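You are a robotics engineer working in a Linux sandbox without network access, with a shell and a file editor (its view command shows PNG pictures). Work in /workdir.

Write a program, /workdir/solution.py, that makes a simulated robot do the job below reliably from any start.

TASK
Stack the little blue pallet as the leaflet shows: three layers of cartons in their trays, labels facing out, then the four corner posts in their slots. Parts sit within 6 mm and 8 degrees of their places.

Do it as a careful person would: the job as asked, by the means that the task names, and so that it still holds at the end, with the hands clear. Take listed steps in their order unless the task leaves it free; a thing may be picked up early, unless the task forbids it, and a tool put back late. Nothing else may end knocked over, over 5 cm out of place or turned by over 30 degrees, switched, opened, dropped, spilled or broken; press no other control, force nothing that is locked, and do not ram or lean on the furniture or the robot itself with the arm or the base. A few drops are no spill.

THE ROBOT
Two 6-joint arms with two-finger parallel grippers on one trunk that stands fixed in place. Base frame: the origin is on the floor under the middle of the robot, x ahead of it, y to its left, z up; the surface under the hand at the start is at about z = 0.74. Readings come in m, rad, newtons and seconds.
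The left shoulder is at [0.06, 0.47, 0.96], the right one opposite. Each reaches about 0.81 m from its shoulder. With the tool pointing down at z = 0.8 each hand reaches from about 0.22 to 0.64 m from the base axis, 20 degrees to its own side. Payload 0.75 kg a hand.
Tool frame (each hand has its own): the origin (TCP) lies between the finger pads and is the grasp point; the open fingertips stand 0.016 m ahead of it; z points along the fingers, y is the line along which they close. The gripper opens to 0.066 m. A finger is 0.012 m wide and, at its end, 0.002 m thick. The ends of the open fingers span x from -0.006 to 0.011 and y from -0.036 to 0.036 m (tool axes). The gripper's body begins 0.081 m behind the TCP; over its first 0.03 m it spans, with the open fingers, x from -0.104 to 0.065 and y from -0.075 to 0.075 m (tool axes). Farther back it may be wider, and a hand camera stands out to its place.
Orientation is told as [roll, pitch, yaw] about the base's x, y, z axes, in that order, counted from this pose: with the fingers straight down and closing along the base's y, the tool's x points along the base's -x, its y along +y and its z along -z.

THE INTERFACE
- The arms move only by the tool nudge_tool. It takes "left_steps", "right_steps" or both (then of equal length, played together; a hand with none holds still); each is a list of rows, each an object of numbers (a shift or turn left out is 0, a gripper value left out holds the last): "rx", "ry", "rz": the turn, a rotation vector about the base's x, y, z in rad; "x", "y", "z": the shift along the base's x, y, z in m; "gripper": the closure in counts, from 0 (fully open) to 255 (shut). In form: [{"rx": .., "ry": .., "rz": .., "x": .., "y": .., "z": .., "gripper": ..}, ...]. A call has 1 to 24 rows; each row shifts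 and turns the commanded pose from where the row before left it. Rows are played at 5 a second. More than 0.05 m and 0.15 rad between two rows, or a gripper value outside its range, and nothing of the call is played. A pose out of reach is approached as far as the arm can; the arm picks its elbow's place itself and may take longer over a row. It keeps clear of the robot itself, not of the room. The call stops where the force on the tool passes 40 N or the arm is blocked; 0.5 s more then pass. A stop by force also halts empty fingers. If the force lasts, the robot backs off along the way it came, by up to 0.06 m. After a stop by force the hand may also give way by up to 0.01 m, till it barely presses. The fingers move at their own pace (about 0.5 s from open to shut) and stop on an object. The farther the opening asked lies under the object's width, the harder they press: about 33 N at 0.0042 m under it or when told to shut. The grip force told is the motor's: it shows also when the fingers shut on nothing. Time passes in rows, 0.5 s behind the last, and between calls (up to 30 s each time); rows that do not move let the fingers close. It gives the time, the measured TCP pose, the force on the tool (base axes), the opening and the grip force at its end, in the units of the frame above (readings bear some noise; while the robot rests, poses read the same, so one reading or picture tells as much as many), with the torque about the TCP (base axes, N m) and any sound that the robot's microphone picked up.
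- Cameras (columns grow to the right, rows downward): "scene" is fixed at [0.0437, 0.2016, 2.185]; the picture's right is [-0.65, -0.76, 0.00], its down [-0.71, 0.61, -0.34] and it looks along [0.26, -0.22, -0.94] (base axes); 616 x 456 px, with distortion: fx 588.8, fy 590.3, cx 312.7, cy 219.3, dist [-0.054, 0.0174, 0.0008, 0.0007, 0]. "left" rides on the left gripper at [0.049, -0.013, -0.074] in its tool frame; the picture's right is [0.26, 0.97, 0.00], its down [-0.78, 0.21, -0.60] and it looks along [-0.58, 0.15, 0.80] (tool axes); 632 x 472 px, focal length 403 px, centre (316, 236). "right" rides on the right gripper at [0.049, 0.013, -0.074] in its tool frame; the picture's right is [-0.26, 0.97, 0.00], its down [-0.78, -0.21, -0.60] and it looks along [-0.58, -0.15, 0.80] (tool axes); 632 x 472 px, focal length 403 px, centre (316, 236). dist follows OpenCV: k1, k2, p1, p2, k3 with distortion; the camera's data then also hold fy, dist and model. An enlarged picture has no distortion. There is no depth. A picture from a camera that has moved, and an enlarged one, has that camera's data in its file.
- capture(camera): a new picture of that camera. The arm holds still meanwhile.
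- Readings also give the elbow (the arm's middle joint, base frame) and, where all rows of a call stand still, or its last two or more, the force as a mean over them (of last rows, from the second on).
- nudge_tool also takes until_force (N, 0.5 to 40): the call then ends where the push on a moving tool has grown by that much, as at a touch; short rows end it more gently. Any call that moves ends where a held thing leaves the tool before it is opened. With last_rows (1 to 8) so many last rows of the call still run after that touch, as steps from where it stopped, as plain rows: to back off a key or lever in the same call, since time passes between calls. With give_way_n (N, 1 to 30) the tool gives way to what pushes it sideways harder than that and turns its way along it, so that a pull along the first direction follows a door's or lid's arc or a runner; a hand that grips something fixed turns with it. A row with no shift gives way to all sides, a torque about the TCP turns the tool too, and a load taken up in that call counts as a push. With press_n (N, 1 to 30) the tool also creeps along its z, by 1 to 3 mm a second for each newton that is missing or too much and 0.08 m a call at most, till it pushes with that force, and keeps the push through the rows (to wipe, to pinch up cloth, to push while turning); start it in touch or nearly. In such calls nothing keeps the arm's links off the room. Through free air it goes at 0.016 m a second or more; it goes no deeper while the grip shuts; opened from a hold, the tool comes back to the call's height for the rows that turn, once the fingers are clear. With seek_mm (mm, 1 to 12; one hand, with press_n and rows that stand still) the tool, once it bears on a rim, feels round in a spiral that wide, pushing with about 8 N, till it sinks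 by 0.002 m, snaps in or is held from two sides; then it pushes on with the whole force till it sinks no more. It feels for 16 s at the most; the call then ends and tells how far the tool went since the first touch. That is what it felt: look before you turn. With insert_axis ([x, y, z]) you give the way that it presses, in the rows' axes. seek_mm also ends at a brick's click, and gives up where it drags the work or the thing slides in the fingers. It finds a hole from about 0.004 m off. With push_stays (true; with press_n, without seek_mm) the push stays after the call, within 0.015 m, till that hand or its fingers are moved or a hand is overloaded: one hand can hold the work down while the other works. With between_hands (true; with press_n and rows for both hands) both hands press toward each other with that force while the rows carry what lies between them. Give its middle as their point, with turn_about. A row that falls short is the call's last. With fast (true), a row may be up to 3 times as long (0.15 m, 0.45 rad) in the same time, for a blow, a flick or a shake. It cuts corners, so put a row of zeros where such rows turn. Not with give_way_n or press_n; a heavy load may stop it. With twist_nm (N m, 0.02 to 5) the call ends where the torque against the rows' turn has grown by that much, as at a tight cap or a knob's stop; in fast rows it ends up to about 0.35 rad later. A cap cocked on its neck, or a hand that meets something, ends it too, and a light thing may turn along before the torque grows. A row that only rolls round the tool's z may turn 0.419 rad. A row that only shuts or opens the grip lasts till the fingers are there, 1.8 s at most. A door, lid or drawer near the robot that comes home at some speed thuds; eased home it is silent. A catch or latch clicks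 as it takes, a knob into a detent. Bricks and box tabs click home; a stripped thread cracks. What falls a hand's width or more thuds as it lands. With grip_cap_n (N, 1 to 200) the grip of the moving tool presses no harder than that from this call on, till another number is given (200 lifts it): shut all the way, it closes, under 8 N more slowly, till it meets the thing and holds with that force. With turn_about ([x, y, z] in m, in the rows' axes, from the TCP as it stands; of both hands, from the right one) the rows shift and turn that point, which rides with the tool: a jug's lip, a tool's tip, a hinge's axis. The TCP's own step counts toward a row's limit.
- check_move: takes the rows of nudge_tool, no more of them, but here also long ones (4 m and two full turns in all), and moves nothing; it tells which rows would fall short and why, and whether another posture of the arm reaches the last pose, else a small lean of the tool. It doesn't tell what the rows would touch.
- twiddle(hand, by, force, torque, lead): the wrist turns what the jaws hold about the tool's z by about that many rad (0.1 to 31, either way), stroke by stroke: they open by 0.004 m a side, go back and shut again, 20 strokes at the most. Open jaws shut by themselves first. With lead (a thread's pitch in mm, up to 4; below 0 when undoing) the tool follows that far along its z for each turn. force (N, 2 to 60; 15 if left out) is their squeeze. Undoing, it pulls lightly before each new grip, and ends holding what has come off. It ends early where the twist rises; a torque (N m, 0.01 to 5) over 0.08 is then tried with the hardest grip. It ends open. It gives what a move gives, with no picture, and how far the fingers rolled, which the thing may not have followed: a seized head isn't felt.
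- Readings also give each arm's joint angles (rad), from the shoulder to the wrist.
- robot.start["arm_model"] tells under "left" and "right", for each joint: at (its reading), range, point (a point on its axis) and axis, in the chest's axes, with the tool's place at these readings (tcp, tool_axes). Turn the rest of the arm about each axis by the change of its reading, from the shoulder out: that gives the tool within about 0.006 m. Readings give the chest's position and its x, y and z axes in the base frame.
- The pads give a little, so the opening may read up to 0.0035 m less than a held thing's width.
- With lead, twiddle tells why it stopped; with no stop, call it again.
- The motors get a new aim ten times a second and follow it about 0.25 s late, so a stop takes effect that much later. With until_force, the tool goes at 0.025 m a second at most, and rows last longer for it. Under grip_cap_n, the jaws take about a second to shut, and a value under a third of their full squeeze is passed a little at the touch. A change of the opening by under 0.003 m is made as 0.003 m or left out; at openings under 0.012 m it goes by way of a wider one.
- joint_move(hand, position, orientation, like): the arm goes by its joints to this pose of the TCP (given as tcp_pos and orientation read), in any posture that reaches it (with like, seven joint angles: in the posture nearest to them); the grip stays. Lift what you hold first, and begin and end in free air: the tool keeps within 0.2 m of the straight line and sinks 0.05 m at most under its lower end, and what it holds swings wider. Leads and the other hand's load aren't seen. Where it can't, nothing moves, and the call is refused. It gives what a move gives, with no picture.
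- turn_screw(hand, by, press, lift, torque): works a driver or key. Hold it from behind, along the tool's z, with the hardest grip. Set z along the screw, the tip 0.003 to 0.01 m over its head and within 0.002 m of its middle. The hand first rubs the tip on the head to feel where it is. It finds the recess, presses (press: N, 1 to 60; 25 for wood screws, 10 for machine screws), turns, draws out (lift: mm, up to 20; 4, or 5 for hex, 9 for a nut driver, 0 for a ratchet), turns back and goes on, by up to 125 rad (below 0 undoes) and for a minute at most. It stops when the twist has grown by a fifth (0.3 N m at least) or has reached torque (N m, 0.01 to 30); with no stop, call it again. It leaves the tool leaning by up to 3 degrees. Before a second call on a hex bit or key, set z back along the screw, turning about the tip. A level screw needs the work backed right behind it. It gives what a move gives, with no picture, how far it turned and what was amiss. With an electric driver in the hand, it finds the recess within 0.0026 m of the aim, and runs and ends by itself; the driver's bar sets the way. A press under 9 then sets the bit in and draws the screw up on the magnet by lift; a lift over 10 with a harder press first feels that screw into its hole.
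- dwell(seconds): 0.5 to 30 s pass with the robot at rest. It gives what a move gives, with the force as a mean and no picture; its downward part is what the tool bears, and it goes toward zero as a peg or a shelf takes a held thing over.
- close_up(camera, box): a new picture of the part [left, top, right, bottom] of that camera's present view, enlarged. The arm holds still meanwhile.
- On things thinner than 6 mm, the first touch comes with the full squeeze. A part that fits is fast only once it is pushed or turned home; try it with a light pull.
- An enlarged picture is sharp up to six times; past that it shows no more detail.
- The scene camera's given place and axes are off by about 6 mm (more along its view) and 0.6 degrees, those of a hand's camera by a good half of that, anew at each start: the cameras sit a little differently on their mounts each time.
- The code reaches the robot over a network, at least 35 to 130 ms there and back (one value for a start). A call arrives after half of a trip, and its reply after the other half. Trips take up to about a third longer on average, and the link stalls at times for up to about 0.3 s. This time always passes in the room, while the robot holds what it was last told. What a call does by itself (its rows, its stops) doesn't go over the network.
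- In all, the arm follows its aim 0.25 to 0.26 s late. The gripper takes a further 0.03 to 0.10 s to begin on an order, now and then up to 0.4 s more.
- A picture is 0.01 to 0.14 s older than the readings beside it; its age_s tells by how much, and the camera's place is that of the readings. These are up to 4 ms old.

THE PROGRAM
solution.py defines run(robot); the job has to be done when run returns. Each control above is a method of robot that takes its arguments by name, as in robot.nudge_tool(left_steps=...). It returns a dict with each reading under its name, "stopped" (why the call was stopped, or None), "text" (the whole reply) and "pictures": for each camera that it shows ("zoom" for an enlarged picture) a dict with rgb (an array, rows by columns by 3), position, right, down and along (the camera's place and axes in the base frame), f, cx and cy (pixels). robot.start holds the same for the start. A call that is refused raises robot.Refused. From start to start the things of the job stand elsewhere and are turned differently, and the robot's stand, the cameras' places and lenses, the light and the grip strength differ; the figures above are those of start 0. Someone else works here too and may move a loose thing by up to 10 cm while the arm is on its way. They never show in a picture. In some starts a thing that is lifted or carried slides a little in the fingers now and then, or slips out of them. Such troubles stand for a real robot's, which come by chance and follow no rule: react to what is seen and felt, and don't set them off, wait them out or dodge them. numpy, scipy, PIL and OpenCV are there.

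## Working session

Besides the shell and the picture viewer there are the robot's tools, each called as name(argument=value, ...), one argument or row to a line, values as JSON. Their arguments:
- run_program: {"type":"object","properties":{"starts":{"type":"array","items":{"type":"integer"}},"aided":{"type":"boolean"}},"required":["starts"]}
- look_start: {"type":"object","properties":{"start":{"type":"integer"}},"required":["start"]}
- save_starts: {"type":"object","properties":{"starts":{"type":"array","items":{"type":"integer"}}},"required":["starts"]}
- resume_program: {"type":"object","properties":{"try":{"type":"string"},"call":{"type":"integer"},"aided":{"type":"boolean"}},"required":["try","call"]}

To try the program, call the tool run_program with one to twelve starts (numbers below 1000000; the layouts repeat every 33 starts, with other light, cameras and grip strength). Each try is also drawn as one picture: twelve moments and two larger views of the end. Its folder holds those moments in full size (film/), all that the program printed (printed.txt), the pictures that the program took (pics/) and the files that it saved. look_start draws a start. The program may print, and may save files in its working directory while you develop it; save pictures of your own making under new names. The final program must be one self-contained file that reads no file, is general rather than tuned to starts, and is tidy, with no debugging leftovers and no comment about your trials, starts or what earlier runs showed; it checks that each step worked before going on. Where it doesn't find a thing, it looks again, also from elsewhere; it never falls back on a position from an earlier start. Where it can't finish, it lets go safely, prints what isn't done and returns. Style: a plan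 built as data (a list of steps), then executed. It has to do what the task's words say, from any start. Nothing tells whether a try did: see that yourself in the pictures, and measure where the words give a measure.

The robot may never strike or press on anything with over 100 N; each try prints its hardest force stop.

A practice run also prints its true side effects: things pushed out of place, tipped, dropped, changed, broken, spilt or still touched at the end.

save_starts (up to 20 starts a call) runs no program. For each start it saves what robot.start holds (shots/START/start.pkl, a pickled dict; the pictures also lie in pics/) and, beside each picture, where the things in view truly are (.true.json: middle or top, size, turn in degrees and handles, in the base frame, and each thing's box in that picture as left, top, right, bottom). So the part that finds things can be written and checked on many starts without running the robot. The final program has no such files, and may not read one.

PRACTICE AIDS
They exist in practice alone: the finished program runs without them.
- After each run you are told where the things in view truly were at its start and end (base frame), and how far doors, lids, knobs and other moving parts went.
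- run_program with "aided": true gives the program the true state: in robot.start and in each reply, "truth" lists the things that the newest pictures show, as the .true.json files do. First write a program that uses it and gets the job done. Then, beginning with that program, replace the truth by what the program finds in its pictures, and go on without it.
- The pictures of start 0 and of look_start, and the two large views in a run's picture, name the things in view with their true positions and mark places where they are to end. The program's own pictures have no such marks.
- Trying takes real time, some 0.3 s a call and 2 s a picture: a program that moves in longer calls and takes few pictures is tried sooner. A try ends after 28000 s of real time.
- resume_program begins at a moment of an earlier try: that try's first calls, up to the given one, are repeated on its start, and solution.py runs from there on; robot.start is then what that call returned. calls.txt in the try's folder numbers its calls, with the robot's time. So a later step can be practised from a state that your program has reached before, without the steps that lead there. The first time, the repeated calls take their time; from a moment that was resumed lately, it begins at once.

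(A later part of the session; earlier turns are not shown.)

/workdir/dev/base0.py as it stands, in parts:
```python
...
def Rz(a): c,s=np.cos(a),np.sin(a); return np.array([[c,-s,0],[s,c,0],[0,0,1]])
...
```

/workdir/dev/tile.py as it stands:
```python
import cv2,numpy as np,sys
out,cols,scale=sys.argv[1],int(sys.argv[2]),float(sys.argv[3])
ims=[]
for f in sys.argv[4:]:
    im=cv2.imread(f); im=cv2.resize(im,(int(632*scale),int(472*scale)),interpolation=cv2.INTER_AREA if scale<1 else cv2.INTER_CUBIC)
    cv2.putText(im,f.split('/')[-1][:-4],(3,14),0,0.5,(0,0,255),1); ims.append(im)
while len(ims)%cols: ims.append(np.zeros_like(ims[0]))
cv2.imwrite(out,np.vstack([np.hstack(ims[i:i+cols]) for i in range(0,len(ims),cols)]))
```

View /workdir/tmp/t1.png

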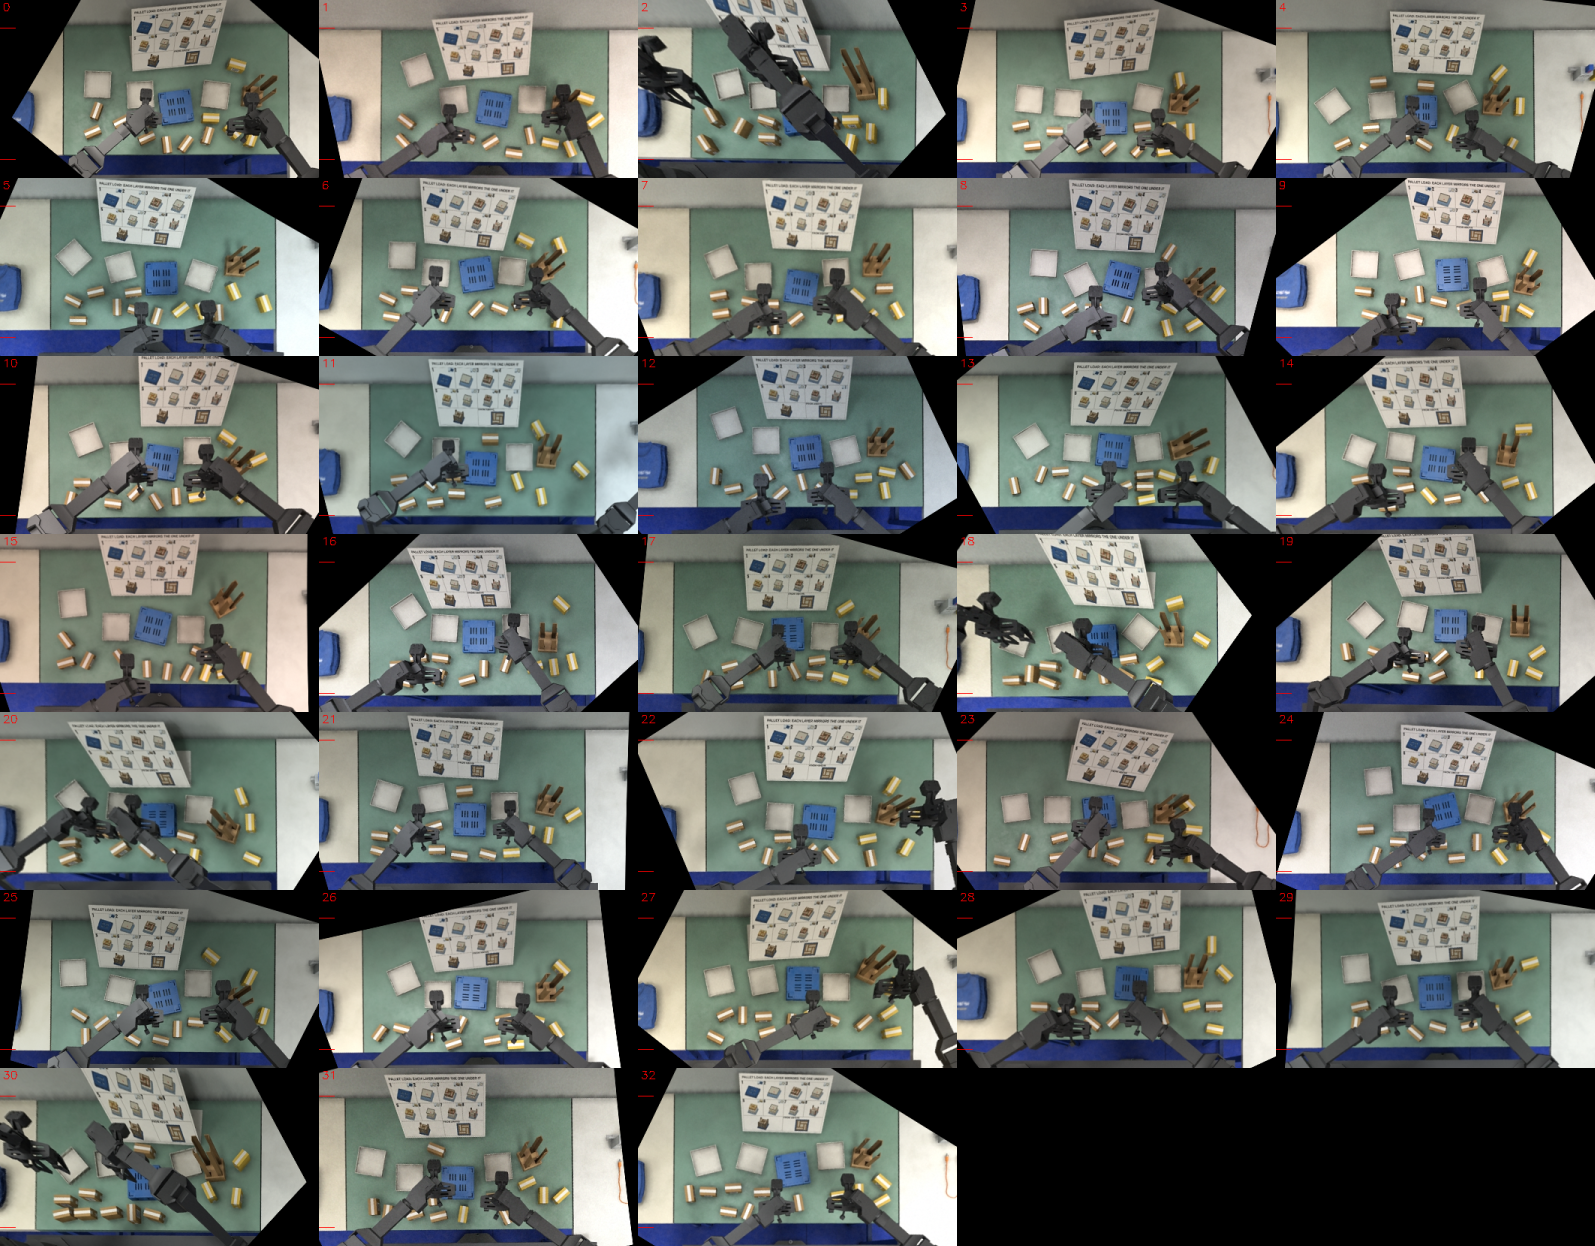

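View /workdir/tmp/t2.png

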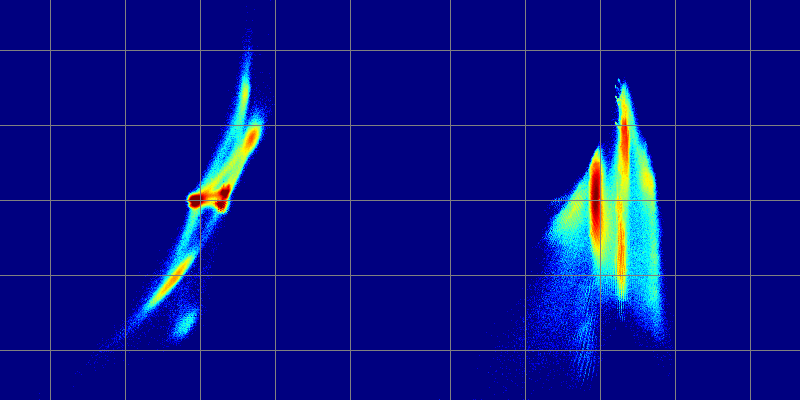

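```bash
cd /workdir; cat > tmp/a.py <<'E'
exec(open('dev/base0.py').read())
from scipy.optimize import least_squares
def proj(p,X):
    R=np.array([p['right'],p['down'],p['along']]).T; d=(X-p['position'])@R; x=d[...,:2]/d[...,2:]
    if 'dist' in p:
        k1,k2,p1,p2,k3=p['dist']; r2=(x**2).sum(-1,keepdims=True); x=x*(1+k1*r2+k2*r2*r2)
    return x*[p['f'],p.get('fy',p['f'])]+[p['cx'],p['cy']]-.5
def board(v,u,w):
    x,y,yaw,W,Hh,lean=v; return (np.stack([w*Hh*np.sin(lean),-u*W,w*Hh*np.cos(lean)],-1))@Rz(yaw).T+[x,y,.742]
ims=[]
for s in range(33):
    p=pickle.load(open(f'shots/{s}/start.pkl','rb'))['pictures']['scene']; g=p['rgb'].astype(float)
    c=proj(p,np.array([.85,0,.85])); 
    xs=proj(p,np.array([[.72,.35,.74],[.72,-.35,.74],[.98,-.35,.74],[.98,.35,.74],[.98,-.35,1.05],[.98,.35,1.05],[.7,.3,.9],[.7,-.3,.9]]))
    roi=np.zeros(g.shape[:2],np.uint8); cv2.fillConvexPoly(roi,cv2.convexHull(xs.astype(np.int32)),1)
    lum=g.min(2); th=np.percentile(lum[roi>0],85)*.86; m=((lum>th)&(roi>0)).astype(np.uint8)
    n,lab,st,_=cv2.connectedComponentsWithStats(m); k=1+st[1:,4].argmax(); hull=cv2.convexHull(np.argwhere(lab==k)[:,::-1].astype(np.int32))
    for eps in range(2,30):
        q=cv2.approxPolyDP(hull,eps,True)[:,0].astype(float)
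        if len(q)<=4: break
    if len(q)!=4 or q.min()<2: continue
    U=np.array([-.5,.5,.5,-.5]); Wv=np.array([0,0,1,1.]); best=None
    for r in range(4):
      for d in(1,-1):
        f=least_squares(lambda v:(proj(p,board(v,U,Wv))-np.roll(q[::d],r,0)).ravel(),[.76,0,0,.4,.3,.6],bounds=([.6,-.3,-.5,.2,.1,0],[.9,.3,.5,.6,.5,1.4]))
        if best is None or f.cost<best.cost: best=f
    print(s,best.x.round(3),round(best.cost,1))
    if best.cost<15:
        u,w=np.meshgrid(np.linspace(-.5,.5,315),np.linspace(1,0,222)); uv=proj(p,board(best.x,u,w)).astype(np.float32); im=cv2.remap(p['rgb'],uv[...,0],uv[...,1],cv2.INTER_CUBIC)[:,:,::-1]
        ims.append(cv2.resize(im[135:,160:260],None,fx=2,fy=2,interpolation=cv2.INTER_CUBIC))
while len(ims)%7: ims.append(0*ims[0])
cv2.imwrite('tmp/t1.png',np.vstack([np.hstack(ims[i:i+7]) for i in range(0,len(ims),7)]))
E
python tmp/a.py; python dev/tile.py tmp/t2.png 3 0.8 runs/004_start1/pics/00[1-9]_zoom.png
```

```text
0 [ 0.741 -0.065  0.102  0.418  0.293  0.538] 0.0
1 [ 0.721 -0.048  0.04   0.434  0.266  0.529] 18.3
2 [ 0.842  0.11  -0.272  0.534  0.244  0.414] 363.6
3 [0.725 0.045 0.072 0.42  0.273 0.528] 28.4
4 [ 0.721  0.011 -0.017  0.421  0.287  0.521] 3.3
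5 [ 0.747  0.1   -0.091  0.418  0.296  0.514] 0.2
6 [ 0.738  0.077 -0.094  0.418  0.295  0.512] 0.5
7 [ 0.724 -0.076 -0.031  0.414  0.29   0.527] 0.7
8 [ 0.722  0.008 -0.056  0.42   0.279  0.539] 26.4
11 [ 0.724 -0.    -0.017  0.417  0.294  0.553] 0.2
12 [ 0.766 -0.049 -0.011  0.417  0.297  0.52 ] 0.4
13 [ 0.727  0.035 -0.002  0.419  0.299  0.523] 0.5
15 [0.777 0.043 0.007 0.423 0.294 0.535] 0.2
16 [ 0.722  0.042 -0.01   0.425  0.281  0.528] 1.3
17 [0.721 0.055 0.    0.427 0.27  0.551] 0.2
18 [ 0.722  0.014 -0.036  0.42   0.292  0.525] 2.9
20 [ 0.72   0.057 -0.014  0.432  0.281  0.527] 0.2
21 [ 0.751  0.106 -0.054  0.417  0.301  0.499] 0.2
22 [ 0.731 -0.047 -0.014  0.42   0.298  0.523] 0.1
23 [ 0.728  0.048 -0.098  0.425  0.277  0.489] 28.4
24 [ 0.719 -0.035 -0.035  0.422  0.28   0.514] 14.5
25 [ 0.719  0.11  -0.025  0.429  0.259  0.534] 6.2
27 [0.734 0.047 0.062 0.42  0.3   0.504] 0.2
28 [ 0.759 -0.127  0.132  0.42   0.296  0.524] 0.2
29 [ 0.725 -0.005  0.043  0.432  0.287  0.529] 6.1
30 [ 0.719 -0.011 -0.017  0.404  0.285  0.497] 4.5
31 [0.733 0.16  0.016 0.391 0.277 0.735] 0.5
32 [ 0.757  0.084 -0.028  0.415  0.296  0.54 ] 0.2
```

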